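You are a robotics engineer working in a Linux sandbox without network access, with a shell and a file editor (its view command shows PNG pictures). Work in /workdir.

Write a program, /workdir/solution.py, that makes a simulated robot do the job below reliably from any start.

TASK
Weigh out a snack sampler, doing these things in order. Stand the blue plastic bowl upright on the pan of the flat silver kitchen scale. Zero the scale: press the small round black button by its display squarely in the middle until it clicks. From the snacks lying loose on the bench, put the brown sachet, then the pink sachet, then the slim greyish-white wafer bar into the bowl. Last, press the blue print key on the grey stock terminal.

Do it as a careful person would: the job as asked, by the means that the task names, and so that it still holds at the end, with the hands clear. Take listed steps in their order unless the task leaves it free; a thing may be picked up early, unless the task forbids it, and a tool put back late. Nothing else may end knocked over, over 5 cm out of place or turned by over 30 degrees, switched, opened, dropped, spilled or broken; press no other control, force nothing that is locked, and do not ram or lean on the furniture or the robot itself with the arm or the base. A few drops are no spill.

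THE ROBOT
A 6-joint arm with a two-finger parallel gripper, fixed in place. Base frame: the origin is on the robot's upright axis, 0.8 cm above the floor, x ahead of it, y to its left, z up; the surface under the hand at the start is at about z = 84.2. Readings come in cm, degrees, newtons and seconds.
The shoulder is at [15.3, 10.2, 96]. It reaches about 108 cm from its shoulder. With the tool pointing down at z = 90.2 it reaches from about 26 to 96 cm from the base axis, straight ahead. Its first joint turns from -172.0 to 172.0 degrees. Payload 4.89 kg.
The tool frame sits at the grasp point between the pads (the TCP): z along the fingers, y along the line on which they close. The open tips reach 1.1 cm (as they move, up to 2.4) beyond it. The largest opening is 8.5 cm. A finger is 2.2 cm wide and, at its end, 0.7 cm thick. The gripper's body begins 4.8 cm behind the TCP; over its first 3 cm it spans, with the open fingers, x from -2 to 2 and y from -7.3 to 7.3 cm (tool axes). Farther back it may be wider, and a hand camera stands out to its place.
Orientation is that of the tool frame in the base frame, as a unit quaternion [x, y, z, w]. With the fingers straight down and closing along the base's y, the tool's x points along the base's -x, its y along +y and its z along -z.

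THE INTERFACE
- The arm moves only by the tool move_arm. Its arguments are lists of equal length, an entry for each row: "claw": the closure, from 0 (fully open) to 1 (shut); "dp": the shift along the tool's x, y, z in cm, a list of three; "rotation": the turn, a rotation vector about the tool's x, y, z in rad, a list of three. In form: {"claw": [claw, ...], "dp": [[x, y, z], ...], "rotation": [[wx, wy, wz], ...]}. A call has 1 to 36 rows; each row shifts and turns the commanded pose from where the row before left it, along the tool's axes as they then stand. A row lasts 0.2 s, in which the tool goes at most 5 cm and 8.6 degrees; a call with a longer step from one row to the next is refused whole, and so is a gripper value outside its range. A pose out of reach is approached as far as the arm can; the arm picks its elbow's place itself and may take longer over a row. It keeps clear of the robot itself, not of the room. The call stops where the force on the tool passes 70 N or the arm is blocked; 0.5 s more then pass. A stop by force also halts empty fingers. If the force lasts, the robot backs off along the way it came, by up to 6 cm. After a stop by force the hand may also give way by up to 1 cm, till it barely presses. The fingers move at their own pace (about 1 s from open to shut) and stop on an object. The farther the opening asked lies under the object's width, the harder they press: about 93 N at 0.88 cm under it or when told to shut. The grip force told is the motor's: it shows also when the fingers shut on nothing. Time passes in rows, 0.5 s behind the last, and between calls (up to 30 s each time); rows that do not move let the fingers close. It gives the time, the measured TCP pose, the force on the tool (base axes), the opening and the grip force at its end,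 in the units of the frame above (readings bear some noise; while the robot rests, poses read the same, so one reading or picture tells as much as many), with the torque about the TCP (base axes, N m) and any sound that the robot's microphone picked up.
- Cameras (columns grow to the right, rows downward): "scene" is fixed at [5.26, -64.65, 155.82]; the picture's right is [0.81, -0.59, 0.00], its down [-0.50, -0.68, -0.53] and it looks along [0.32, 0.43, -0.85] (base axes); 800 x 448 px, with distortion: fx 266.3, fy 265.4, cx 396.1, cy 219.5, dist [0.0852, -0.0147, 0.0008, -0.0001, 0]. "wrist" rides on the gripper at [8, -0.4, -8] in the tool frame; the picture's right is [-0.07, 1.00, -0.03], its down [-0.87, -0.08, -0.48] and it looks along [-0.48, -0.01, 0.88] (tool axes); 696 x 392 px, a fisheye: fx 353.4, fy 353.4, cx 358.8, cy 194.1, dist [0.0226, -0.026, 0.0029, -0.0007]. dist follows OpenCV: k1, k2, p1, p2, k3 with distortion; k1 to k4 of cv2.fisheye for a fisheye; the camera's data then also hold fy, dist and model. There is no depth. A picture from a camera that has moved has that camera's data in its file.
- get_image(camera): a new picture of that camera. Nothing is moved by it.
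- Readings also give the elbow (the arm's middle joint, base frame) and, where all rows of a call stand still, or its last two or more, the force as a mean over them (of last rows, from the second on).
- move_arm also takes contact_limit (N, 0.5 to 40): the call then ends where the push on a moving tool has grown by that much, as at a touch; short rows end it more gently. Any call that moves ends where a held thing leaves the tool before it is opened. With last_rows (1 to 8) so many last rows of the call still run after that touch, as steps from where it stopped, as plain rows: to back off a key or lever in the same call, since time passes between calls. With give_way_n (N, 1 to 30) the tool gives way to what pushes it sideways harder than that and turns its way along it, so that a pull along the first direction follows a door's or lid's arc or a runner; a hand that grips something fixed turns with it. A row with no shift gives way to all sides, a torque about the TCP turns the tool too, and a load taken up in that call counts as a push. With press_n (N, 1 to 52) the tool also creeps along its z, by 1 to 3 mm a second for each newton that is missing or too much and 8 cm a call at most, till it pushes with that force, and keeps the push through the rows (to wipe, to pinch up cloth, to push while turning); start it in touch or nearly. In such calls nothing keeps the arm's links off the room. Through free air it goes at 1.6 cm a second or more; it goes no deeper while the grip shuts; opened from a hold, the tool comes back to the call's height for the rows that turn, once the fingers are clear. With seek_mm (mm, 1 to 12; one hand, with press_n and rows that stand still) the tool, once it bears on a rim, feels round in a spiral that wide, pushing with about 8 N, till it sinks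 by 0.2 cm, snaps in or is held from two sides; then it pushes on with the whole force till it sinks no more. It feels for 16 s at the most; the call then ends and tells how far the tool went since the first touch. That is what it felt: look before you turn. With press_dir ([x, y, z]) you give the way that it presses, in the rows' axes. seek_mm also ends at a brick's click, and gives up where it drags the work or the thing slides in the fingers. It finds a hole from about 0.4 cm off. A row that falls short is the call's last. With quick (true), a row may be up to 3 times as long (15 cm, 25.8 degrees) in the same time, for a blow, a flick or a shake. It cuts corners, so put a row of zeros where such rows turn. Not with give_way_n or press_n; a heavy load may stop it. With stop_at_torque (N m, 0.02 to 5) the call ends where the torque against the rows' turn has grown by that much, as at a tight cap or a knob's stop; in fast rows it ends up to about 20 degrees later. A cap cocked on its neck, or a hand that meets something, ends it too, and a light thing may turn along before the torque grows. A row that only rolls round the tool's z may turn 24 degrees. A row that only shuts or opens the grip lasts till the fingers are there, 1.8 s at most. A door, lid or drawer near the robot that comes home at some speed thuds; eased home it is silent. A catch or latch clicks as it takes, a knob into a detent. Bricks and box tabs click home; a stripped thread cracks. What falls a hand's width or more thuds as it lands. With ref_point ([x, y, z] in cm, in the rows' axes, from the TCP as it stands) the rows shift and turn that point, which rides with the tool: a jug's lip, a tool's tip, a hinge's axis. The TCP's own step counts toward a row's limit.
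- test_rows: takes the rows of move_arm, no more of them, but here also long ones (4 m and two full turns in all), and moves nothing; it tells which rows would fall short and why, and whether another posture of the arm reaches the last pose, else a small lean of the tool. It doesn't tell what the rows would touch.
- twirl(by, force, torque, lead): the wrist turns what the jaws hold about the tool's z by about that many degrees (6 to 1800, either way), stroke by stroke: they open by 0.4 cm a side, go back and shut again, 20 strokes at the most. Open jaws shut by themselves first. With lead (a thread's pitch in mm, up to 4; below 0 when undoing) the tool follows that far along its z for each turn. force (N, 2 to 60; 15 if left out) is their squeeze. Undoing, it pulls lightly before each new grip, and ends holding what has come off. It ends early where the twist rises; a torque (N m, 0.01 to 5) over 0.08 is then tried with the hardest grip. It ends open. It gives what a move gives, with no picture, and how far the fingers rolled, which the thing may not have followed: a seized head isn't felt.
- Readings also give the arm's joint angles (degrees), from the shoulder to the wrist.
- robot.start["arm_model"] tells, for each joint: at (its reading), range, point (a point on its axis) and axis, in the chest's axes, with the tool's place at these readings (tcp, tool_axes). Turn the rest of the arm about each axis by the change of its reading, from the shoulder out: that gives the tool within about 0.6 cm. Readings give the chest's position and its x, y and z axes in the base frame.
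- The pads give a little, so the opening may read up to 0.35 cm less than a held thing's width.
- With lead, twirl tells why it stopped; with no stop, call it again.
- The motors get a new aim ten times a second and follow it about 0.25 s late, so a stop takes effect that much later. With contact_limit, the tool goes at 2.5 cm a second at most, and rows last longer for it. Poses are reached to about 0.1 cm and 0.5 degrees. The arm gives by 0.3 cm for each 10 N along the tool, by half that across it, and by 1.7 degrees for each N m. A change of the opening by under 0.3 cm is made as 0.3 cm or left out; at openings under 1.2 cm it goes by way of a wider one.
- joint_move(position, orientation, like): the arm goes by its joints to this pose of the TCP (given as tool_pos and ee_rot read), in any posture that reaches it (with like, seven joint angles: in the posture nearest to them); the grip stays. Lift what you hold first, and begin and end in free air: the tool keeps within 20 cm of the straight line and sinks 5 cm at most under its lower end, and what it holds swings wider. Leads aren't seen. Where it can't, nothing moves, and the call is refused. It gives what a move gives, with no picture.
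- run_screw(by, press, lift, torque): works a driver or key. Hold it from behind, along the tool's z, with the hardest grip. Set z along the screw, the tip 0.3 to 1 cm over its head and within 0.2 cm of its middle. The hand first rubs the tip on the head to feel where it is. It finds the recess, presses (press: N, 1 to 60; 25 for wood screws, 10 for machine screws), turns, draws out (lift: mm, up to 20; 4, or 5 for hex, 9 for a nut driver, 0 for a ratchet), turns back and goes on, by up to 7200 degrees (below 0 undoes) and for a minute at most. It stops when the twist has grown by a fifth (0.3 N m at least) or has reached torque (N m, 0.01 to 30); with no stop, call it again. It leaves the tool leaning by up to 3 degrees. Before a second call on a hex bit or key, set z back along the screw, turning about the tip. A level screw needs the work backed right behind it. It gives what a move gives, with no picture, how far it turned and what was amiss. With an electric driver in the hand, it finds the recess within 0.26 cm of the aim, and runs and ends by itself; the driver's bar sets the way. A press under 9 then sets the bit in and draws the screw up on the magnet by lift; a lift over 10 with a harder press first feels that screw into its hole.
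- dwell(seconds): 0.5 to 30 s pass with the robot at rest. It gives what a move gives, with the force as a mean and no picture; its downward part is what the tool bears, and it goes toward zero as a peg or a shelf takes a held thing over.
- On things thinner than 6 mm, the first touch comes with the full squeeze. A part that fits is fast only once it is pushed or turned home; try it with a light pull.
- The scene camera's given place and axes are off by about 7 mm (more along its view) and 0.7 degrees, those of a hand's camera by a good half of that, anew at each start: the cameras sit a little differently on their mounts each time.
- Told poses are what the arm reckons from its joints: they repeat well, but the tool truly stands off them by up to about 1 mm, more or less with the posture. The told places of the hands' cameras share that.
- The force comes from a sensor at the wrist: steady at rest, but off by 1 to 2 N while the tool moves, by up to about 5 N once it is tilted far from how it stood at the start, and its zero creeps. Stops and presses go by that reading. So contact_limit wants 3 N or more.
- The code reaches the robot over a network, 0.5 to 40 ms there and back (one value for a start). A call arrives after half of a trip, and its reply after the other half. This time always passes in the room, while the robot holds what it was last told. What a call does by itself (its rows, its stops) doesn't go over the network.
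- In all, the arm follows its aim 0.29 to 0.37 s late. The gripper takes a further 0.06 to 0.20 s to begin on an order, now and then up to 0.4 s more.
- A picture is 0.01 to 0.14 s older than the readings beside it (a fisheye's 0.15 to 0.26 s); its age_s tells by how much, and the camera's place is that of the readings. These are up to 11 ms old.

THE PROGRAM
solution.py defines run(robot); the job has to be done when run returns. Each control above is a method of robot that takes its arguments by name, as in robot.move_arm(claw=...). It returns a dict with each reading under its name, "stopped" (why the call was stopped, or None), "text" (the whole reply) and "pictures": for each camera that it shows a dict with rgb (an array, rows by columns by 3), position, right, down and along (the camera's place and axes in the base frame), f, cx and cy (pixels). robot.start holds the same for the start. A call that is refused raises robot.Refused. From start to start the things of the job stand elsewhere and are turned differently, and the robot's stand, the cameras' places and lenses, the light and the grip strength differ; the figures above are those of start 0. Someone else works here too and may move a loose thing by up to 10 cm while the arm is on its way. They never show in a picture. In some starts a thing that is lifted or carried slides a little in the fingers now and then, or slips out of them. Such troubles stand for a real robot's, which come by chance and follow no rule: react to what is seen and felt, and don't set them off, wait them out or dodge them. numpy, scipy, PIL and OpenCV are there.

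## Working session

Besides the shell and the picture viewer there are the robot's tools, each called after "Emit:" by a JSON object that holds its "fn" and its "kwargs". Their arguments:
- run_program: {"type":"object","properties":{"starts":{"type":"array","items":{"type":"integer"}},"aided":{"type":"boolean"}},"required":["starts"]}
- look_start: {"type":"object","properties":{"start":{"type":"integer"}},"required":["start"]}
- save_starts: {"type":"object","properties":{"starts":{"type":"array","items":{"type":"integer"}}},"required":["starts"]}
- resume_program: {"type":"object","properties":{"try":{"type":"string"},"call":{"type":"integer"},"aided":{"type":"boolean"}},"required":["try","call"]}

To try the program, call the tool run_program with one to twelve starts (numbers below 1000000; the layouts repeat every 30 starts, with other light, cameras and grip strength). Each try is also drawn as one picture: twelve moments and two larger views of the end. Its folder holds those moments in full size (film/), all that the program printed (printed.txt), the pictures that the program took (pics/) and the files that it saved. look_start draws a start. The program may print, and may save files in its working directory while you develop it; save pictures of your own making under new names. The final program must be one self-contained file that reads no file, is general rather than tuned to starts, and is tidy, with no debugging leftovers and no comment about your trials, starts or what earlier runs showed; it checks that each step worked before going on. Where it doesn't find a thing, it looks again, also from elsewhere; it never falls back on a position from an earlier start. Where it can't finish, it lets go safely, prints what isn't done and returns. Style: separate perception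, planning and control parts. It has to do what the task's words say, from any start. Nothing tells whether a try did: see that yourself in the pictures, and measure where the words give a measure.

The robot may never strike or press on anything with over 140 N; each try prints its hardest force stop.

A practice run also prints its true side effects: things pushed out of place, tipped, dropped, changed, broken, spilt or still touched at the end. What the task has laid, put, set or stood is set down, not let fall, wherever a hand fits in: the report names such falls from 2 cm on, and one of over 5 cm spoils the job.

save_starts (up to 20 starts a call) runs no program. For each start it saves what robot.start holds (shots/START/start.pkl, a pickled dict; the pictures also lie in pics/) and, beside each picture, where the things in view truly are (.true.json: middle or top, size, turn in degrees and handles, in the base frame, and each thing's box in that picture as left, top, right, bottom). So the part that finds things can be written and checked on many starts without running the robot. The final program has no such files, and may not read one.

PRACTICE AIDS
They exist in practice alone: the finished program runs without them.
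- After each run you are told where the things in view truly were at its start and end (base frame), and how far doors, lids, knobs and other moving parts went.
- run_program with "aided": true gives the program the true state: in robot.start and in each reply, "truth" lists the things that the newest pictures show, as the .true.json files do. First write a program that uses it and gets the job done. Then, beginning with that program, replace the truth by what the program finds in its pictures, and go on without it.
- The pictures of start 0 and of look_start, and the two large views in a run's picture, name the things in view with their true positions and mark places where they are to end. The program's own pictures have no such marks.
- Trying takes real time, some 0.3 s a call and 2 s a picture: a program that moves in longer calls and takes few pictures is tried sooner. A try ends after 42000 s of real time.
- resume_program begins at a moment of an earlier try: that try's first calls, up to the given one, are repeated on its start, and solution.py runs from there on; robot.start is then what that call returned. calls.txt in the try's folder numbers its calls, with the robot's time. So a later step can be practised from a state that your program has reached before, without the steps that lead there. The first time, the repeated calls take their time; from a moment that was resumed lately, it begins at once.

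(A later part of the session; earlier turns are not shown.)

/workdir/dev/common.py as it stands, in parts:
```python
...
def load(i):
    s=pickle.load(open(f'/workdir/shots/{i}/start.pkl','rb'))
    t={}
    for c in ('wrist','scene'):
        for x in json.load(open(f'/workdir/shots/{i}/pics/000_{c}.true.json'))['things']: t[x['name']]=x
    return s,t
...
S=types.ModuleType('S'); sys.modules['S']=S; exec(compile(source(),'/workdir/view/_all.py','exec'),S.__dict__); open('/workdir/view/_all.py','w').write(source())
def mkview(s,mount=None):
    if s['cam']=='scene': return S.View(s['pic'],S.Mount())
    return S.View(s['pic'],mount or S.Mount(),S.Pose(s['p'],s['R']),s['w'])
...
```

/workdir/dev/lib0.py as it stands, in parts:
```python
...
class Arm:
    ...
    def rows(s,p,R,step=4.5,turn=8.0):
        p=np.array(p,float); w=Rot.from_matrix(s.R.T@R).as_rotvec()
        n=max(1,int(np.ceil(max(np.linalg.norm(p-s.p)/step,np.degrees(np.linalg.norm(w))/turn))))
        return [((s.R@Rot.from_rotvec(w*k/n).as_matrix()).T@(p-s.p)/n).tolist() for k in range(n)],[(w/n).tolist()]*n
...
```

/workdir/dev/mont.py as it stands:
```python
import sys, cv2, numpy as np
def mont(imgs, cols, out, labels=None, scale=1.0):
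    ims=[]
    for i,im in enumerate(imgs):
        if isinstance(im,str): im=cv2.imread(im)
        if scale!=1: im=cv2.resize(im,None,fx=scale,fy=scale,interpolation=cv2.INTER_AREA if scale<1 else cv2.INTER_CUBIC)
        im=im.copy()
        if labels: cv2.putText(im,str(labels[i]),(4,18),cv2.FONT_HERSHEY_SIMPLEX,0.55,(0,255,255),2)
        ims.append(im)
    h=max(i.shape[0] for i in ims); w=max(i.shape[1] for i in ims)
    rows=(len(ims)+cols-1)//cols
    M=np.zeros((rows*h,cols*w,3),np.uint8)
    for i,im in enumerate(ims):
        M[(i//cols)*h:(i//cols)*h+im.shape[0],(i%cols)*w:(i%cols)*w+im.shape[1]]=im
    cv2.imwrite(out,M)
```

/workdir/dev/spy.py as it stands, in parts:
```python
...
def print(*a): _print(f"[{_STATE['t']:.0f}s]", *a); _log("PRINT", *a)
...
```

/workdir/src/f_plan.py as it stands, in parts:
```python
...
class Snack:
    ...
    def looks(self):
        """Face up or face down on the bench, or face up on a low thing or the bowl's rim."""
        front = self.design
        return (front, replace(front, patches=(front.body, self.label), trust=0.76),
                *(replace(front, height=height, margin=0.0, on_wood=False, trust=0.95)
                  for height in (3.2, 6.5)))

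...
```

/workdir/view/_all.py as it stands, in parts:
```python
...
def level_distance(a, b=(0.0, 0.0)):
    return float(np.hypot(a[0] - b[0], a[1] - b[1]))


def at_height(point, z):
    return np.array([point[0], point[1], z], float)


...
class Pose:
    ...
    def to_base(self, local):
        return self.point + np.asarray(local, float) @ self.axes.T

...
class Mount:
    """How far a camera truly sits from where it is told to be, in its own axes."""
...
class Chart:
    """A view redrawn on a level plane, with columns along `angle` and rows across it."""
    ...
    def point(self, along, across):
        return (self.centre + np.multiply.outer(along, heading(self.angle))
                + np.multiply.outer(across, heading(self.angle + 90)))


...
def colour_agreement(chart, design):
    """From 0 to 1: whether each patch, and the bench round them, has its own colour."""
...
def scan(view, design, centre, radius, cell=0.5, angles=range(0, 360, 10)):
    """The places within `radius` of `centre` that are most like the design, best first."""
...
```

Emit:
{"fn": "run_program", "kwargs": {"starts": [154,155,161,164], "aided": true}}

```text
start 154: the program ran to its end; ended at 465 s after 345 calls; force stops 0; side effects: none; picture: runs/030_start154/film.png
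truly, at the start (base frame, cm): plastic bowl middle [54.4, -5.9, 87.5], turned -73.0 degrees; kitchen scale pan top [38.7, -37.5, 86.3], turned -137.0 degrees; kitchen scale tare button middle [27.5, -33.7, 86.4], slid to -0.0 (shut 0.0, open 0.2); cocoa biscuit sachet middle [7.9, -59.6, 85.3], turned -113.0 degrees; sugar cracker sachet middle [85.3, 11.1, 85.3], turned 166.0 degrees; coconut wafer bar middle [67.9, 6.9, 85.4], turned -42.0 degrees; print key middle [75.3, -45.5, 88.8], slid to -0.0 (shut 0.0, open 0.3); kitchen scale middle [37.4, -36.2, 85.4], turned -137.0 degrees; scanner trigger middle [38.5, -60.5, 87.8], slid to -0.0 (shut 0.0, open 0.4); barcode scanner middle [37.3, -58.9, 87.8], turned -165.0 degrees
truly, at the end (base frame, cm): plastic bowl middle [38.9, -37.5, 89.3], turned -66.0 degrees; kitchen scale tare button middle [27.5, -33.7, 86.4], slid to -0.0 (shut 0.0, open 0.2); sugar cracker sachet middle [38.8, -37.6, 89.7]; coconut wafer bar middle [38.9, -37.6, 91.4]; print key middle [75.3, -45.5, 88.8], slid to -0.0 (shut 0.0, open 0.3); plus key middle [79.7, -46.7, 88.8], slid to -0.0 (shut 0.0, open 0.3); save key middle [78.7, -42.1, 88.8], slid to -0.0 (shut 0.0, open 0.3); minus key middle [83.3, -43.2, 88.8], slid to -0.0 (shut 0.0, open 0.3); terminal mode slider middle [82.8, -50.9, 89.2], slid to 0.0 (shut 0.0, open 1.6); clear key middle [82.1, -38.8, 88.8], slid to -0.0 (shut 0.0, open 0.3); stock terminal middle [82.1, -49.9, 90.2], turned -136.0 degrees; terminal power switch middle [87.7, -46.0, 89.2], slid to 1.6 (shut 0.0, open 1.6); checked cloth middle [64.9, -35.5, 86.5], its own corners [[70.7, -44.4, 84.8], [59.1, -43.8, 84.8], [56.5, -25.9, 84.8], [76.3, -37.2, 88.9]], 36% lying open; printer lid middle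 [97.6, -42.5, 94.1], turned to -0.0 degrees (shut 0.0, open 105.0); vanilla wafer box middle [81.0, -16.3, 86.1], turned -139.0 degrees; water bottle middle [101.3, -25.5, 95.1], turned -91.0 degrees
truly, parts that move: kitchen scale tare button slides from 0 (shut) to 2 (open) mm: -0 at the start, -0 to 2 on the way, -0 at the end; print key slides from 0 (shut) to 3 (open) mm: -0 at the start, -0 to 3 on the way, -0 at the end; scanner trigger slides from 0 (shut) to 4 (open) mm: -0 at the start, -0 to -0 on the way, -0 at the end; foot charging pin slides from 0 (shut) to 3 (open) mm: -0 at the start, -0 to -0 on the way, -0 at the end; top bench drawer slides from 0 (shut) to 495 (open) mm: 0 at the start, 0 to 0 on the way, 0 at the end; save key slides from 0 (shut) to 3 (open) mm: -0 at the start, -0 to -0 on the way, -0 at the end; clear key slides from 0 (shut) to 3 (open) mm: -0 at the start, -0 to -0 on the way, -0 at the end; plus key slides from 0 (shut) to 3 (open) mm: -0 at the start, -0 to -0 on the way, -0 at the end
[65s] DROP 0 at 21.2 before the goal
[72s] Setback while trying to stand the bowl on the scale: the bowl didn't touch the pan
[173s] DROP 1 at 20.0 before the goal
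[182s] Setback while trying to put the brown sachet into the bowl: it is no longer seen or felt between the fingers
[268s] DROP 2 at 42.9 before the goal
[278s] Setback while trying to put the pink sachet into the bowl: it is no longer seen or felt between the fingers
[380s] DROP 3 at 22.8 before the goal
[388s] Setback while trying to put the wafer bar into the bowl: it is no longer seen or felt between the fingers
[465s] All steps are done.

start 155: the program ran to its end; ended at 525 s after 376 calls; force stops 0; side effects: scale was pushed out of place; scanner was pushed out of place; s cocoa was dropped, not set down; cocoa biscuit sachet was let fall 6 cm into its place; picture: runs/030_start155/film.png
truly, at the start (base frame, cm): plastic bowl middle [42.9, -21.4, 87.6], turned -24.0 degrees; kitchen scale pan top [36.3, -42.1, 86.3], turned -132.0 degrees; kitchen scale tare button middle [24.9, -39.3, 86.4], slid to -0.0 (shut 0.0, open 0.2); cocoa biscuit sachet middle [16.0, -49.8, 85.3], turned 69.0 degrees; sugar cracker sachet middle [92.0, 5.4, 85.3], turned 31.0 degrees; coconut wafer bar middle [53.9, -4.0, 85.4], turned 31.0 degrees; print key middle [73.6, -48.5, 88.8], slid to -0.0 (shut 0.0, open 0.3); vanilla wafer box middle [79.4, -17.1, 86.1], turned -141.0 degrees
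truly, at the end (base frame, cm): plastic bowl middle [29.8, -53.8, 89.4], turned -6.0 degrees; kitchen scale pan top [29.8, -53.6, 86.3], turned -132.0 degrees; kitchen scale tare button middle [18.4, -50.7, 86.4], slid to -0.0 (shut 0.0, open 0.2); cocoa biscuit sachet middle [27.1, -53.2, 89.4]; sugar cracker sachet middle [29.6, -53.5, 89.5]; coconut wafer bar middle [30.2, -53.9, 90.7]; print key middle [73.6, -48.5, 88.8], slid to -0.0 (shut 0.0, open 0.3); plus key middle [78.1, -49.4, 88.8], slid to -0.0 (shut 0.0, open 0.3); save key middle [76.8, -44.9, 88.8], slid to -0.0 (shut 0.0, open 0.3); minus key middle [81.5, -45.7, 88.8], slid to -0.0 (shut 0.0, open 0.3); terminal mode slider middle [81.5, -53.3, 89.2], slid to 0.0 (shut 0.0, open 1.6); clear key middle [80.0, -41.3, 88.8], slid to -0.0 (shut 0.0, open 0.3); stock terminal middle [80.8, -52.5, 90.2], turned -132.0 degrees; terminal power switch middle [86.1, -48.2, 89.2], slid to 1.6 (shut 0.0, open 1.6); checked cloth middle [62.6, -39.2, 86.5], its own corners [[69.0, -47.7, 84.8], [57.4, -48.0, 84.9], [53.5, -30.2, 84.8], [74.1, -40.2, 88.9]], 36% lying open; printer lid middle [95.7, -44.0, 94.1], turned to -0.0 degrees (shut 0.0, open 105.0)
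truly, parts that move: kitchen scale tare button slides from 0 (shut) to 2 (open) mm: -0 at the start, -0 to 2 on the way, -0 at the end; print key slides from 0 (shut) to 3 (open) mm: -0 at the start, -0 to 3 on the way, -0 at the end; scanner trigger slides from 0 (shut) to 4 (open) mm: -0 at the start, -0 to -0 on the way, -0 at the end; top bench drawer slides from 0 (shut) to 495 (open) mm: 0 at the start, 0 to 0 on the way, 0 at the end; save key slides from 0 (shut) to 3 (open) mm: -0 at the start, -0 to -0 on the way, -0 at the end; clear key slides from 0 (shut) to 3 (open) mm: -0 at the start, -0 to -0 on the way, -0 at the end; plus key slides from 0 (shut) to 3 (open) mm: -0 at the start, -0 to -0 on the way, -0 at the end; minus key slides from 0 (shut) to 3 (open) mm: -0 at the start, -0 to -0 on the way, -0 at the end
[65s] DROP 0 at 13.3 before the goal
[82s] Setback while trying to stand the bowl on the scale: the bowl doesn't stand in the middle of the pan
[170s] DROP 1 at 2.4 before the goal
[177s] Setback while trying to put the brown sachet into the bowl: it is no longer seen or felt between the fingers
[222s] DROP 2 at 58.4 before the goal
[233s] Setback while trying to put the pink sachet into the bowl: it is no longer seen or felt between the fingers
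[382s] DROP 3 at 43.5 before the goal
[392s] Setback while trying to put the wafer bar into the bowl: it is no longer seen or felt between the fingers
[444s] Setback while trying to put the wafer bar into the bowl: it is no longer seen or felt between the fingers
[525s] All steps are done.

start 161: the program ran to its end; ended at 212 s after 188 calls; force stops 0; side effects: s cocoa was dropped, not set down; cocoa biscuit sachet was let fall 11 cm into its place; picture: runs/030_start161/film.png
truly, at the start (base frame, cm): plastic bowl middle [47.0, -16.9, 88.1], turned -149.0 degrees; kitchen scale pan top [30.7, -43.7, 86.9], turned -139.0 degrees; kitchen scale tare button middle [19.7, -39.5, 87.0], slid to -0.0 (shut 0.0, open 0.2); cocoa biscuit sachet middle [9.1, -44.1, 85.9], turned -12.0 degrees; sugar cracker sachet middle [71.4, -12.9, 85.9], turned 130.0 degrees; coconut wafer bar middle [55.6, -6.8, 86.0], turned -124.0 degrees; print key middle [67.4, -54.9, 89.4], slid to -0.0 (shut 0.0, open 0.3); kitchen scale middle [29.5, -42.3, 86.0], turned -139.0 degrees; checked cloth middle [57.7, -44.3, 87.1], its own corners [[62.9, -53.5, 85.3], [51.4, -52.3, 85.4], [49.9, -34.1, 85.3], [68.9, -46.7, 89.5]], 36% lying open; scanner trigger middle [39.4, -67.4, 88.4], slid to -0.0 (shut 0.0, open 0.4); barcode scanner middle [38.4, -65.6, 88.4], turned -174.0 degrees; save key middle [71.1, -51.8, 89.4], slid to -0.0 (shut 0.0, open 0.3); plus key middle [71.8, -56.4, 89.4], slid to -0.0 (shut 0.0, open 0.3); clear key middle [74.7, -48.6, 89.4], slid to -0.0 (shut 0.0, open 0.3)
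truly, at the end (base frame, cm): plastic bowl middle [30.8, -43.2, 89.9], turned -146.0 degrees; kitchen scale pan top [30.7, -43.7, 86.9], turned -139.0 degrees; kitchen scale tare button middle [19.7, -39.4, 87.0], slid to -0.0 (shut 0.0, open 0.2); cocoa biscuit sachet middle [15.4, -44.0, 86.0]; print key middle [67.4, -54.9, 89.4], slid to -0.0 (shut 0.0, open 0.3); kitchen scale middle [29.5, -42.3, 86.0], turned -139.0 degrees; scanner trigger middle [39.4, -67.4, 88.4], slid to -0.0 (shut 0.0, open 0.4); barcode scanner middle [38.4, -65.6, 88.4], turned -174.0 degrees; chocolate wafer box middle [15.4, -78.3, 86.7], turned -102.0 degrees; checked cloth middle [57.7, -44.3, 87.1], its own corners [[62.9, -53.5, 85.3], [51.4, -52.3, 85.4], [49.9, -34.1, 85.3], [68.9, -46.7, 89.5]], 36% lying open
truly, parts that move: kitchen scale tare button slides from 0 (shut) to 2 (open) mm: -0 at the start, -0 to 2 on the way, -0 at the end; print key slides from 0 (shut) to 3 (open) mm: -0 at the start, -0 to -0 on the way, -0 at the end; scanner trigger slides from 0 (shut) to 4 (open) mm: -0 at the start, -0 to -0 on the way, -0 at the end; save key slides from 0 (shut) to 3 (open) mm: -0 at the start, -0 to -0 on the way, -0 at the end; plus key slides from 0 (shut) to 3 (open) mm: -0 at the start, -0 to -0 on the way, -0 at the end; clear key slides from 0 (shut) to 3 (open) mm: -0 at the start, -0 to -0 on the way, -0 at the end; top bench drawer slides from 0 (shut) to 495 (open) mm: 0 at the start, 0 to 0 on the way, 0 at the end
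[67s] DROP 0 at 4.0 before the goal
[132s] DROP 1 at 15.3 before the goal
[141s] Setback while trying to put the brown sachet into the bowl: it is no longer seen or felt between the fingers
[166s] Setback while trying to put the brown sachet into the bowl: a finger came down on something
[181s] Setback while trying to put the brown sachet into the bowl: a finger came down on something
[195s] Setback while trying to put the brown sachet into the bowl: a finger came down on something
[210s] Setback while trying to put the brown sachet into the bowl: a finger came down on something
[212s] Not done: put the brown sachet into the bowl; put the pink sachet into the bowl; put the wafer bar into the bowl; press the print key

start 164: the program ran to its end; ended at 853 s after 759 calls; force stops 0; side effects: none; picture: runs/030_start164/film.png
truly, at the start (base frame, cm): plastic bowl middle [43.6, -17.9, 87.5], turned -44.0 degrees; kitchen scale pan top [36.2, -40.2, 86.3], turned -135.0 degrees; kitchen scale tare button middle [25.0, -36.6, 86.4], slid to -0.0 (shut 0.0, open 0.2); cocoa biscuit sachet middle [13.5, -59.2, 85.3], turned 121.0 degrees; sugar cracker sachet middle [83.6, 6.7, 85.3], turned 177.0 degrees; coconut wafer bar middle [64.8, -8.3, 85.4], turned -3.0 degrees; print key middle [74.2, -47.1, 88.8], slid to -0.0 (shut 0.0, open 0.3); kitchen scale middle [34.9, -38.9, 85.4], turned -135.0 degrees
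truly, at the end (base frame, cm): plastic bowl middle [36.1, -40.0, 89.3], turned -40.0 degrees; kitchen scale pan top [36.2, -40.2, 86.3], turned -135.0 degrees; kitchen scale tare button middle [25.0, -36.6, 86.4], slid to -0.0 (shut 0.0, open 0.2); cocoa biscuit sachet middle [36.0, -39.9, 88.4]; sugar cracker sachet middle [68.3, -10.0, 86.2]; coconut wafer bar middle [64.7, -8.3, 85.4], turned -3.0 degrees; print key middle [74.2, -47.1, 88.8], slid to -0.0 (shut 0.0, open 0.3)
truly, parts that move: kitchen scale tare button slides from 0 (shut) to 2 (open) mm: -0 at the start, -0 to 2 on the way, -0 at the end; print key slides from 0 (shut) to 3 (open) mm: -0 at the start, -0 to -0 on the way, -0 at the end; scanner trigger slides from 0 (shut) to 4 (open) mm: -0 at the start, -0 to -0 on the way, -0 at the end; top bench drawer slides from 0 (shut) to 495 (open) mm: 0 at the start, 0 to 0 on the way, 0 at the end; save key slides from 0 (shut) to 3 (open) mm: -0 at the start, -0 to -0 on the way, -0 at the end; clear key slides from 0 (shut) to 3 (open) mm: -0 at the start, -0 to -0 on the way, -0 at the end; plus key slides from 0 (shut) to 3 (open) mm: -0 at the start, -0 to -0 on the way, -0 at the end; minus key slides from 0 (shut) to 3 (open) mm: -0 at the start, -0 to -0 on the way, -0 at the end
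[64s] DROP 0 at 16.9 before the goal
[70s] Setback while trying to stand the bowl on the scale: the bowl didn't touch the pan
[180s] Setback while trying to put the brown sachet into the bowl: the bowl had been shifted
[222s] DROP 1 at 22.0 before the goal
[232s] Setback while trying to put the brown sachet into the bowl: it is no longer seen or felt between the fingers
[328s] DROP 2 at 42.7 before the goal
[338s] Setback while trying to put the pink sachet into the bowl: it is no longer seen or felt between the fingers
[482s] Setback while trying to put the pink sachet into the bowl: the pink sachet wasn't found
[601s] Setback while trying to put the pink sachet into the bowl: the pink sachet wasn't found
[724s] Setback while trying to put the pink sachet into the bowl: the pink sachet wasn't found
[850s] Setback while trying to put the pink sachet into the bowl: the pink sachet wasn't found
[853s] Not done: put the pink sachet into the bowl; put the wafer bar into the bowl; press the print key
```

```bash
cd /workdir/dev && sed -n 7,32p ../runs/030_start155/log.txt | cut -c1-170; echo; grep -n "scan\|feel<take\|PRINT" ../runs/030_start161/log.txt | tail -20 | cut -c1-170 | head -12; echo;  grep "scan pink\|PRINT" ../runs/030_start164/log.txt | awk '$1>330 && $1<375' | cut -c1-110 | head -40; cat show.py
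```

```text
  41.9 #12  scan blue bowl (S1[ 42.85 -21.5   90.52] a0 s0.98 z1.00)
  41.9 #12  refine S1[ 42.93 -21.4   90.52] a0 s0.98 z1.01
  44.4 #13  fit_ring (R[ 42.92 -21.4   90.48] r7.43 t0.0, 1.000)
  44.4 #13  bowl_sides (90, -90)
  46.2 #13  grip<move_bowl<stand_bowl [ 39.59 -28.25 106.85] F [1.1, 0.5, 0.1] w 3.55 0.1   
  49.6 #14  fit_ring (R[ 43.   -21.38  90.48] r7.52 t0.0, 0.622)
  52.0 #14  feel<move_bowl<stand_bowl [ 47.42 -15.82  90.29] F [-0.2, 0.2, 0.3] w 3.55 0.0   
  54.3 #14  grip<move_bowl<stand_bowl [ 47.42 -15.83  90.29] F [-0.6, 0.0, -0.1] w 0.63 60.0   
  59.3 #14  holds True 60.1
  59.3 #14  way_is_clear True
  63.1 #14  grip<move_bowl<stand_bowl [ 44.78 -23.78  94.63] F [0.4, 0.3, -0.1] w 3.66 0.7   
  64.8 #14  grip<move_bowl<stand_bowl [ 44.81 -23.75  94.68] F [0.3, 0.6, 0.6] w 0.63 58.1   
  64.8 #14  PRINT DROP 0 at 13.3 before the goal
  66.5 #14  move<carry<move_bowl<stand_bowl [ 40.86 -36.4   94.56] F [0.6, 1.7, 1.3] w 0.63 58.5   
  68.1 #14  feel<move_bowl<stand_bowl [ 40.86 -36.43  94.04] F [0.0, 0.3, 0.3] w 0.63 58.5  stopped in row 5: the force on the tool  
  69.5 #14  grip<move_bowl<stand_bowl [ 40.85 -36.41  94.09] F [-0.4, -0.1, 0.0] w 3.59 0.1   
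  72.9 #14  grip<overview<candidates<find<find_bowl<stand_bowl [ 41.85 -35.14  98.81] F [-0.6, -0.1, -0.6] w 8.51 0.0   
  75.8 #15  scan blue bowl (S1[ 38.1  -41.93  90.52] a0 s0.97 z1.00)
  75.8 #15  refine S1[ 38.21 -42.03  90.52] a0 s0.97 z1.01
  78.3 #16  fit_ring (R[ 38.22 -41.99  90.53] r7.42 t0.0, 1.000)
  81.5 #17  find_scale Scale[ 18.36 -50.6   86.39] a-42 pan[ 29.77 -53.48  86.22]
  81.5 #17  PRINT Setback while trying to stand the bowl on the scale: the bowl doesn't stand in the middle of the pan
  85.2 #18  scan blue bowl (S1[ 38.1  -41.93  90.52] a0 s0.96 z1.00)
  85.2 #18  refine S1[ 38.21 -42.04  90.52] a0 s0.96 z1.01
  87.8 #19  fit_ring (R[ 38.21 -41.99  90.57] r7.42 t0.0, 1.000)
  87.8 #19  bowl_sides (90, -90)

72: 173.1 #31  scan brown sachet (S3[ 15.03 -43.14  88.2 ] a120 s0.56 z1.00, S3[ 17.83 -48.04  88.2 ] a300 s0.25 z1.00)
73: 173.1 #31  scan brown sachet (S3[ 16.43 -39.64  91.5 ] a200 s0.25 z1.00, S3[ 19.23 -34.74  91.5 ] a130 s0.20 z1.00)
75: 176.5 #32  scan brown sachet (S3[ 15.33 -43.95  86.  ] a120 s0.62 z1.00)
77: 180.7 #32  feel<take<put_in_bowl [ 15.38 -43.77  87.98] F [-0.2, -0.8, 2.1] w 8.47 0.2  stopped in row 11: the force on the tool 
78: 180.7 #32  PRINT Setback while trying to put the brown sachet into the bowl: a finger came down on something
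81: 187.5 #34  scan brown sachet (S3[ 15.34 -44.16  86.  ] a120 s0.71 z1.00, S3[ 17.79 -48.71  86.  ] a300 s0.28 z1.00)
82: 187.5 #34  scan brown sachet (S2[ 15.34 -44.16  86.  ] a300 s0.49 z1.00, S2[ 17.79 -48.71  86.  ] a120 s0.21 z1.00)
83: 187.5 #34  scan brown sachet (S3[ 14.99 -43.11  88.2 ] a120 s0.56 z1.00, S3[ 17.79 -48.01  88.2 ] a300 s0.25 z1.00)
84: 187.5 #34  scan brown sachet (S3[ 16.39 -39.61  91.5 ] a200 s0.26 z1.00, S3[ 18.84 -35.06  91.5 ] a130 s0.19 z1.00)
86: 190.9 #35  scan brown sachet (S3[ 15.31 -43.96  86.  ] a120 s0.62 z1.00)
88: 195.1 #35  feel<take<put_in_bowl [ 15.31 -43.85  87.97] F [-0.5, -0.4, 1.0] w 8.47 0.6  stopped in row 10: the force on the tool 
89: 195.1 #35  PRINT Setback while trying to put the brown sachet into the bowl: a finger came down on something

 338.0 #48  PRINT Setback while trying to put the pink sachet into the bowl: it is no longer seen or felt betw
 356.8 #50  scan pink sachet (S4[ 23.89 -40.32  85.35] a230 s0.08 z1.00, S4[ 27.74 -43.82  85.35] a280 s0.03 z
 356.8 #50  scan pink sachet (S2[ 31.59 -31.57  85.35] a50 s0.17 z1.00, S2[ 27.74 -38.57  85.35] a130 s0.16 z1
 356.8 #50  scan pink sachet (S4[ 23.89 -39.27  87.55] a230 s0.10 z1.00, S4[ 25.29 -31.57  87.55] a220 s0.07 z
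 356.8 #50  scan pink sachet (S4[ 23.89 -37.87  90.85] a240 s0.08 z1.00, S4[ 25.99 -31.22  90.85] a220 s0.06 z
 359.7 #51  scan pink sachet (S4[ 55.32 -33.54  85.35] a230 s0.10 z1.00, S4[ 58.12 -27.94  85.35] a100 s0.08 z
 359.7 #51  scan pink sachet (S2[ 60.57 -31.79  85.35] a0 s0.19 z1.00, S2[ 34.67 -32.14  85.35] a320 s0.17 z1.
 359.7 #51  scan pink sachet (S4[ 53.92 -33.19  87.55] a220 s0.13 z1.00, S4[ 37.47 -37.04  87.55] a310 s0.12 z
 359.7 #51  scan pink sachet (S4[ 38.52 -36.34  90.85] a290 s0.24 z1.00, S4[ 41.32 -40.54  90.85] a170 s0.16 z
 362.5 #52  scan pink sachet (S4[67.16 -4.72 85.35] a90 s0.16 z1.00, S4[64.36 -8.92 85.35] a230 s0.10 z1.00)
 362.5 #52  scan pink sachet (S2[67.16 -9.97 85.35] a90 s0.35 z1.00, S2[67.16 -4.72 85.35] a270 s0.23 z1.00)
 362.5 #52  scan pink sachet (S4[69.61 -9.62 87.55] a40 s0.15 z1.00, S4[ 68.56 -16.62  87.55] a300 s0.13 z1.00
 362.5 #52  scan pink sachet (S4[ 66.46 -16.27  90.85] a300 s0.14 z1.00, S4[ 58.06 -25.72  90.85] a110 s0.10 z
 366.4 #53  scan pink sachet (S4[67.44 -3.54 85.35] a90 s0.17 z1.00, S4[ 80.04 -13.69  85.35] a130 s0.12 z1.00
 366.4 #53  scan pink sachet (S2[ 67.79 -10.19  85.35] a100 s0.40 z1.00, S2[65.69 -5.64 85.35] a320 s0.23 z1.0
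 366.4 #53  scan pink sachet (S4[74.44 -9.84 87.55] a180 s0.15 z1.00, S4[ 68.49 -16.14  87.55] a300 s0.13 z1.0
 366.4 #53  scan pink sachet (S4[80.04 -9.14 90.85] a220 s0.14 z1.00, S4[ 67.79 -15.09  90.85] a300 s0.13 z1.0
 369.2 #54  scan pink sachet (S4[83.48 -3.76 85.35] a140 s0.12 z1.00, S4[90.13 -5.51 85.35] a100 s0.08 z1.00)
 369.2 #54  scan pink sachet (S2[86.98 -6.56 85.35] a320 s0.21 z1.00, S2[82.78 -3.76 85.35] a320 s0.13 z1.00)
 369.2 #54  scan pink sachet (S4[88.73 -4.11 87.55] a80 s0.08 z1.00, S4[82.08 -3.06 87.55] a140 s0.07 z1.00)
 369.2 #54  scan pink sachet (S4[81.38 -6.91 90.85] a230 s0.13 z1.00, S4[87.33 -3.76 90.85] a60 s0.08 z1.00)
import sys,pickle,glob,cv2
from mont import mont
d=glob.glob('/workdir/runs/'+sys.argv[1])[0]; sh=pickle.load(open(d+'/shots.pkl','rb'))
ids=[int(x) for x in sys.argv[2].split(',')]; sc=float(sys.argv[3]) if len(sys.argv)>3 else 0.55
mont([cv2.cvtColor(sh[i]['pic']['rgb'],cv2.COLOR_RGB2BGR) for i in ids],min(len(ids),int(1600/(696*sc))),'/workdir/view/a.png',[f"{i} {sh[i]['tag'][5:22]}" for i in ids],sc)
if len(sys.argv)>4:
    for i in ids:
        t=[t for n,t in sh[i]['truth'].items() if sys.argv[4] in n][0]; print(i,sh[i]['t'],sh[i]['p'],t['centre'],t.get('yaw'))
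```

```bash
cd /workdir/dev && python - <<'EOF'
import pickle,cv2
from mont import mont
ims=[];lab=[]
for r,ids in ((155,[12,15]),(161,[31,32]),(164,[52,53])):
    sh=pickle.load(open(f'../runs/030_start{r}/shots.pkl','rb'))
    for i in ids: ims.append(cv2.cvtColor(sh[i]['pic']['rgb'],cv2.COLOR_RGB2BGR)); lab.append(f'{r} {i}')
mont(ims,2,'../view/a.png',lab,0.9)
EOF
```

```text
(no output)
```

View /workdir/view/a.png

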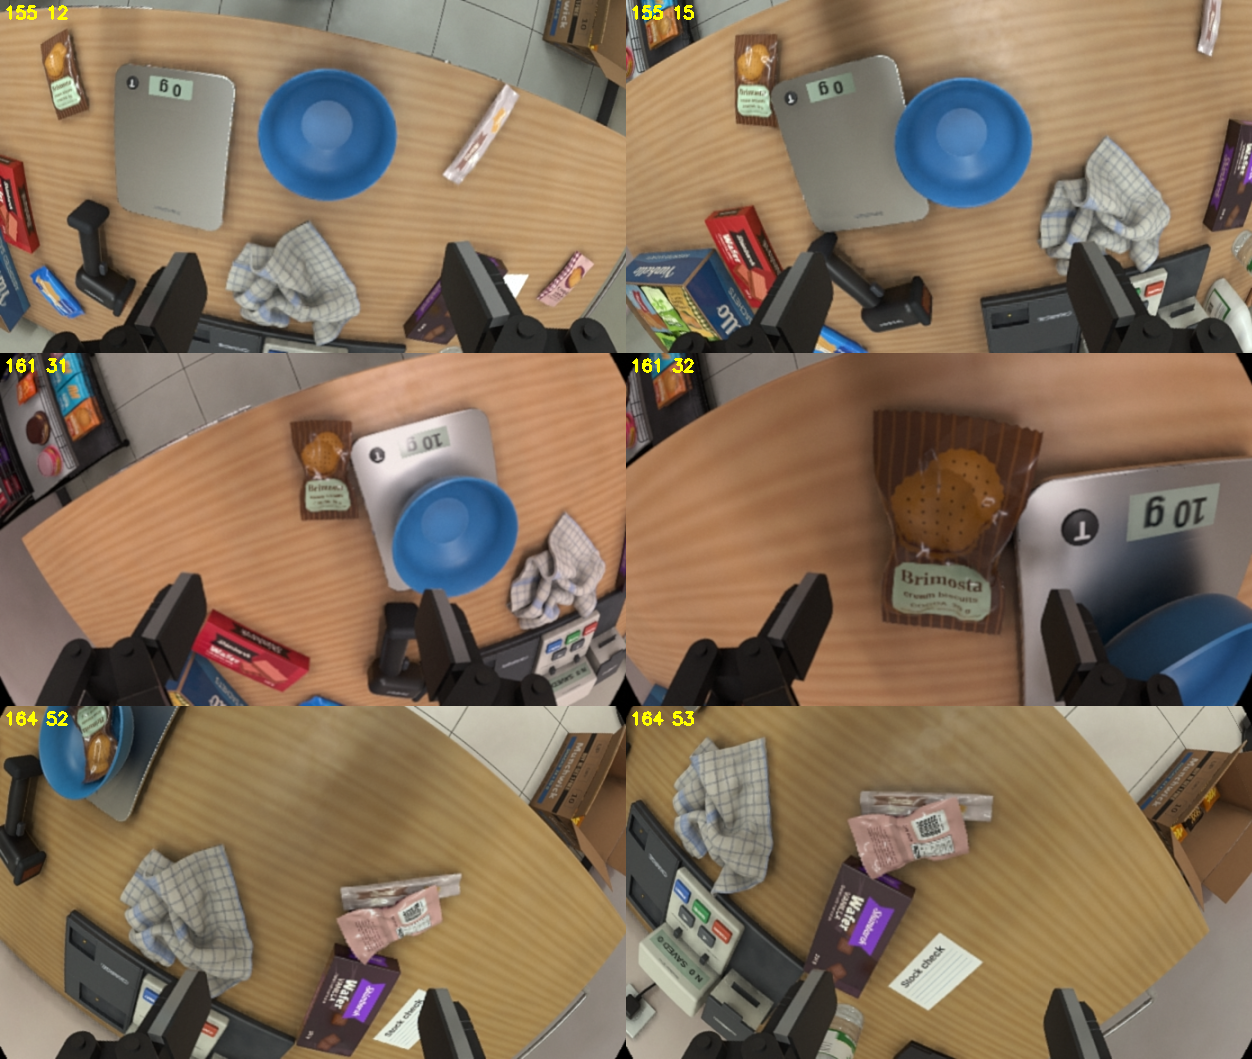

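```bash
cd /workdir/dev && python - <<'EOF'
import glob,re,numpy as np
out=[]
for f in sorted(glob.glob('../runs/0*/log.txt')):
    t=open(f).read()
    if 'DROP' in t: continue
    z=[float(re.search(r'\[([^\]]*)\]',l).group(1).split()[2]) for l in t.splitlines() if 'feel<move_bowl' in l]
    if len(z)>=2: out.append(f"{f.split('/')[2].replace('_start',':')}={z[-1]-z[-2]:.1f}{'*' if len(z)>2 else ''}")
print(*out)
EOF
grep "scan pink sachet (S2" ../runs/030_start164/log.txt | sed 's/.*(S2\[ *\([-0-9]*\)[.0-9]* *\([-0-9]*\)[.0-9]* .*\] a[0-9]* s\([0-9.]*\) z1.00,.*/\3 \1 \2/' | sort -r | uniq | head -24 | tr '\n' ';'; echo; grep -l "held thing" ../runs/*/log.txt | while read f; do echo "$f $(grep -c DROP $f) $(grep 'held thing' $f | awk '{print $3}' | cut -c1-26 | tr '\n' ' ')"; done
```

```text
009:61=1.8 010:0=1.8 010:61=1.7 011:101=1.7 011:102=1.8 011:119=1.8 011:92=1.7* 011:95=1.7 011:98=1.7 015:101=1.8 015:103=1.8 015:104=1.8 015:105=1.8 015:119=1.8* 015:98=1.8 016:106=1.8 016:107=1.7 016:108=1.8 016:109=1.7 016:110=1.8 016:111=1.8 016:112=1.8 016:113=1.8 025:114=1.8 025:12=1.8 025:24=1.8 025:38=1.7 026:120=1.8 026:121=1.8 026:122=1.7 026:123=1.8 026:124=1.8 026:125=1.8 026:126=1.7 026:127=2.2 026:130=1.8 026:145=1.8 026:146=1.8 027:129=1.7 027:131=1.8 027:133=1.7 027:134=1.9 027:135=1.8 027:136=1.8 027:137=1.8 027:138=1.7 027:139=1.8 027:147=1.8 027:148=2.9 027:149=1.7 028:128=1.7 028:132=1.8 028:136=1.8 028:140=1.8 028:141=1.8 028:142=1.8 028:143=1.8 028:144=1.7 028:147=1.7 028:150=1.8 028:151=1.8 028:152=1.8
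0.40 68 -10;0.40 67 -10;0.39 67 -10;0.37 68 -10;0.36 88 -8;0.36 68 -10;0.36 67 -10;0.35 67 -9;0.23 101 -24;0.22 45 -68;0.22 45 -67;0.21 86 -6;0.21 46 -67;0.21 45 -68;0.20 86 -6;0.19 60 -32;0.19 60 -31;0.18 99 -26;0.18 60 -32;0.18 36 -61;0.18 35 -32;0.18 28 -35;0.17 71 -33;0.17 70 -33;
../runs/021_start115/log.txt 4 grip<move_bowl<stand_bowl 
../runs/025_start114/log.txt 0 pinch<take<put_in_bowl 
../runs/026_start121/log.txt 0 pinch<take<put_in_bowl 
```

```bash
cd /workdir/dev && cat > t_back.py <<'EOF'
from common import *
from dataclasses import replace
from multiprocessing import Pool
cv2.setNumThreads(1)
NAMES=['cocoa biscuit sachet','sugar cracker sachet','coconut wafer bar']
def work(d):
    sh=pickle.load(open(d+'/shots.pkl','rb')); rows=[]; seen=[]
    for k,s in enumerate(sh):
        T=s['truth']
        if s['cam']!='wrist' or 'overview' not in s['tag'] or 'kitchen scale pan' not in T or any(n not in T for n in NAMES): continue
        key=np.concatenate([s['p']]+[T[n]['centre'] for n in NAMES])
        if any(np.linalg.norm(key-q)<7 for q in seen): continue
        seen.append(key)
        z0=T['kitchen scale pan']['top'][2]-1.8; v=mkview(s,S.Mount(*s['mount']) if 'mount' in s else None); spot=v.tool.to_base((-3.5,0,27))
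        for j,(sn,n) in enumerate(zip(S.SNACKS,NAMES)):
            dsg=sn.looks[1]; c=S.at_height(spot,z0+dsg.height); true=np.array(T[n]['centre'])
            for f in S.scan(v,dsg,c,14.,cell=0.35)[:3]:
                if f.score<0.15: continue
                ca=S.colour_agreement(S.Chart(v,f.point,dsg.half_size,0.25,f.angle),dsg); dist=S.level_distance(f.point,true)
                front=S.scan(v,sn.design,f.point,2.,cell=0.35)[0].score if dist<2.5 else 0
                rows.append((d.split('/')[-1],k,j,f.score/0.76/ca,ca,dist,front,f.point[:2].round()))
    return rows
if __name__=='__main__':
    ds=[d for d in sorted(glob.glob('/workdir/runs/0*')) if glob.glob(d+'/log.txt') and d.split('/')[-1][:3] in ('015','016','019','020','021','022','023','024','025','030')]
    R=sum(Pool(2).map(work,ds,1),[]); pickle.dump(R,open('/tmp/back.pkl','wb')); print(len(R))
EOF
time python t_back.py && cat > /tmp/an.py <<'EOF'
import pickle
R=pickle.load(open('/tmp/back.pkl','rb'))
for name,fn in (('trust',lambda r:r[3]*r[4]*.76),('pow2',lambda r:r[3]*r[4]**2),('pow3',lambda r:r[3]*r[4]**3),('pow4',lambda r:r[3]*r[4]**4),('pow6',lambda r:r[3]*r[4]**6)):
    print(name)
    for j in range(3):
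        t=sorted(round(fn(r),2) for r in R if r[2]==j and r[5]<2.5 and r[6]<0.3)
        f=sorted((r for r in R if r[2]==j and r[5]>4),key=lambda r:-fn(r))[:4]
        print('  ',j,'true',t,'false',[(round(fn(r),2),*map(int,r[7])) for r in f])
EOF
python /tmp/an.py
```

```text
763
trust
   0 true [] false [(0.33, 22, -50), (0.32, -3, -68), (0.31, -1, -60), (0.31, 3, -57)]
   1 true [0.18, 0.36, 0.37, 0.4] false [(0.4, 90, -22), (0.39, 89, -5), (0.38, 91, -3), (0.38, 90, -21)]
   2 true [0.25, 0.3, 0.31] false [(0.41, 76, 2), (0.36, 56, -35), (0.35, 63, 5), (0.35, 75, 2)]
pow2
   0 true [] false [(0.36, 22, -50), (0.35, -3, -68), (0.33, -1, -60), (0.33, 3, -57)]
   1 true [0.22, 0.42, 0.44, 0.47] false [(0.45, 90, -22), (0.43, 90, -21), (0.42, 89, -5), (0.4, 91, -3)]
   2 true [0.27, 0.36, 0.39] false [(0.53, 76, 2), (0.44, 63, 5), (0.44, 64, -3), (0.43, 56, -35)]
pow3
   0 true [] false [(0.31, 22, -50), (0.28, -3, -68), (0.27, -1, -60), (0.27, 3, -57)]
   1 true [0.21, 0.36, 0.41, 0.43] false [(0.38, 90, -22), (0.36, 90, -21), (0.35, 89, -5), (0.33, 91, -3)]
   2 true [0.22, 0.33, 0.38] false [(0.52, 76, 2), (0.42, 64, -3), (0.42, 63, 5), (0.41, 75, 2)]
pow4
   0 true [] false [(0.26, 22, -50), (0.23, -3, -68), (0.22, -1, -60), (0.22, 3, -57)]
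   1 true [0.19, 0.31, 0.38, 0.39] false [(0.33, 90, -22), (0.31, 90, -21), (0.29, 66, -6), (0.29, 89, -5)]
   2 true [0.18, 0.31, 0.36] false [(0.51, 76, 2), (0.41, 64, -3), (0.41, 63, 5), (0.39, 47, -2)]
pow6
   0 true [] false [(0.19, 22, -50), (0.16, 18, -46), (0.15, -3, -68), (0.15, 3, -57)]
   1 true [0.17, 0.23, 0.31, 0.34] false [(0.28, 66, -6), (0.25, 83, 1), (0.24, 90, -22), (0.24, 80, -1)]
   2 true [0.12, 0.26, 0.34] false [(0.49, 76, 2), (0.38, 64, -3), (0.37, 63, 5), (0.35, 47, -2)]
real	0m57.990s
user	1m40.023s
sys	0m1.210s
```

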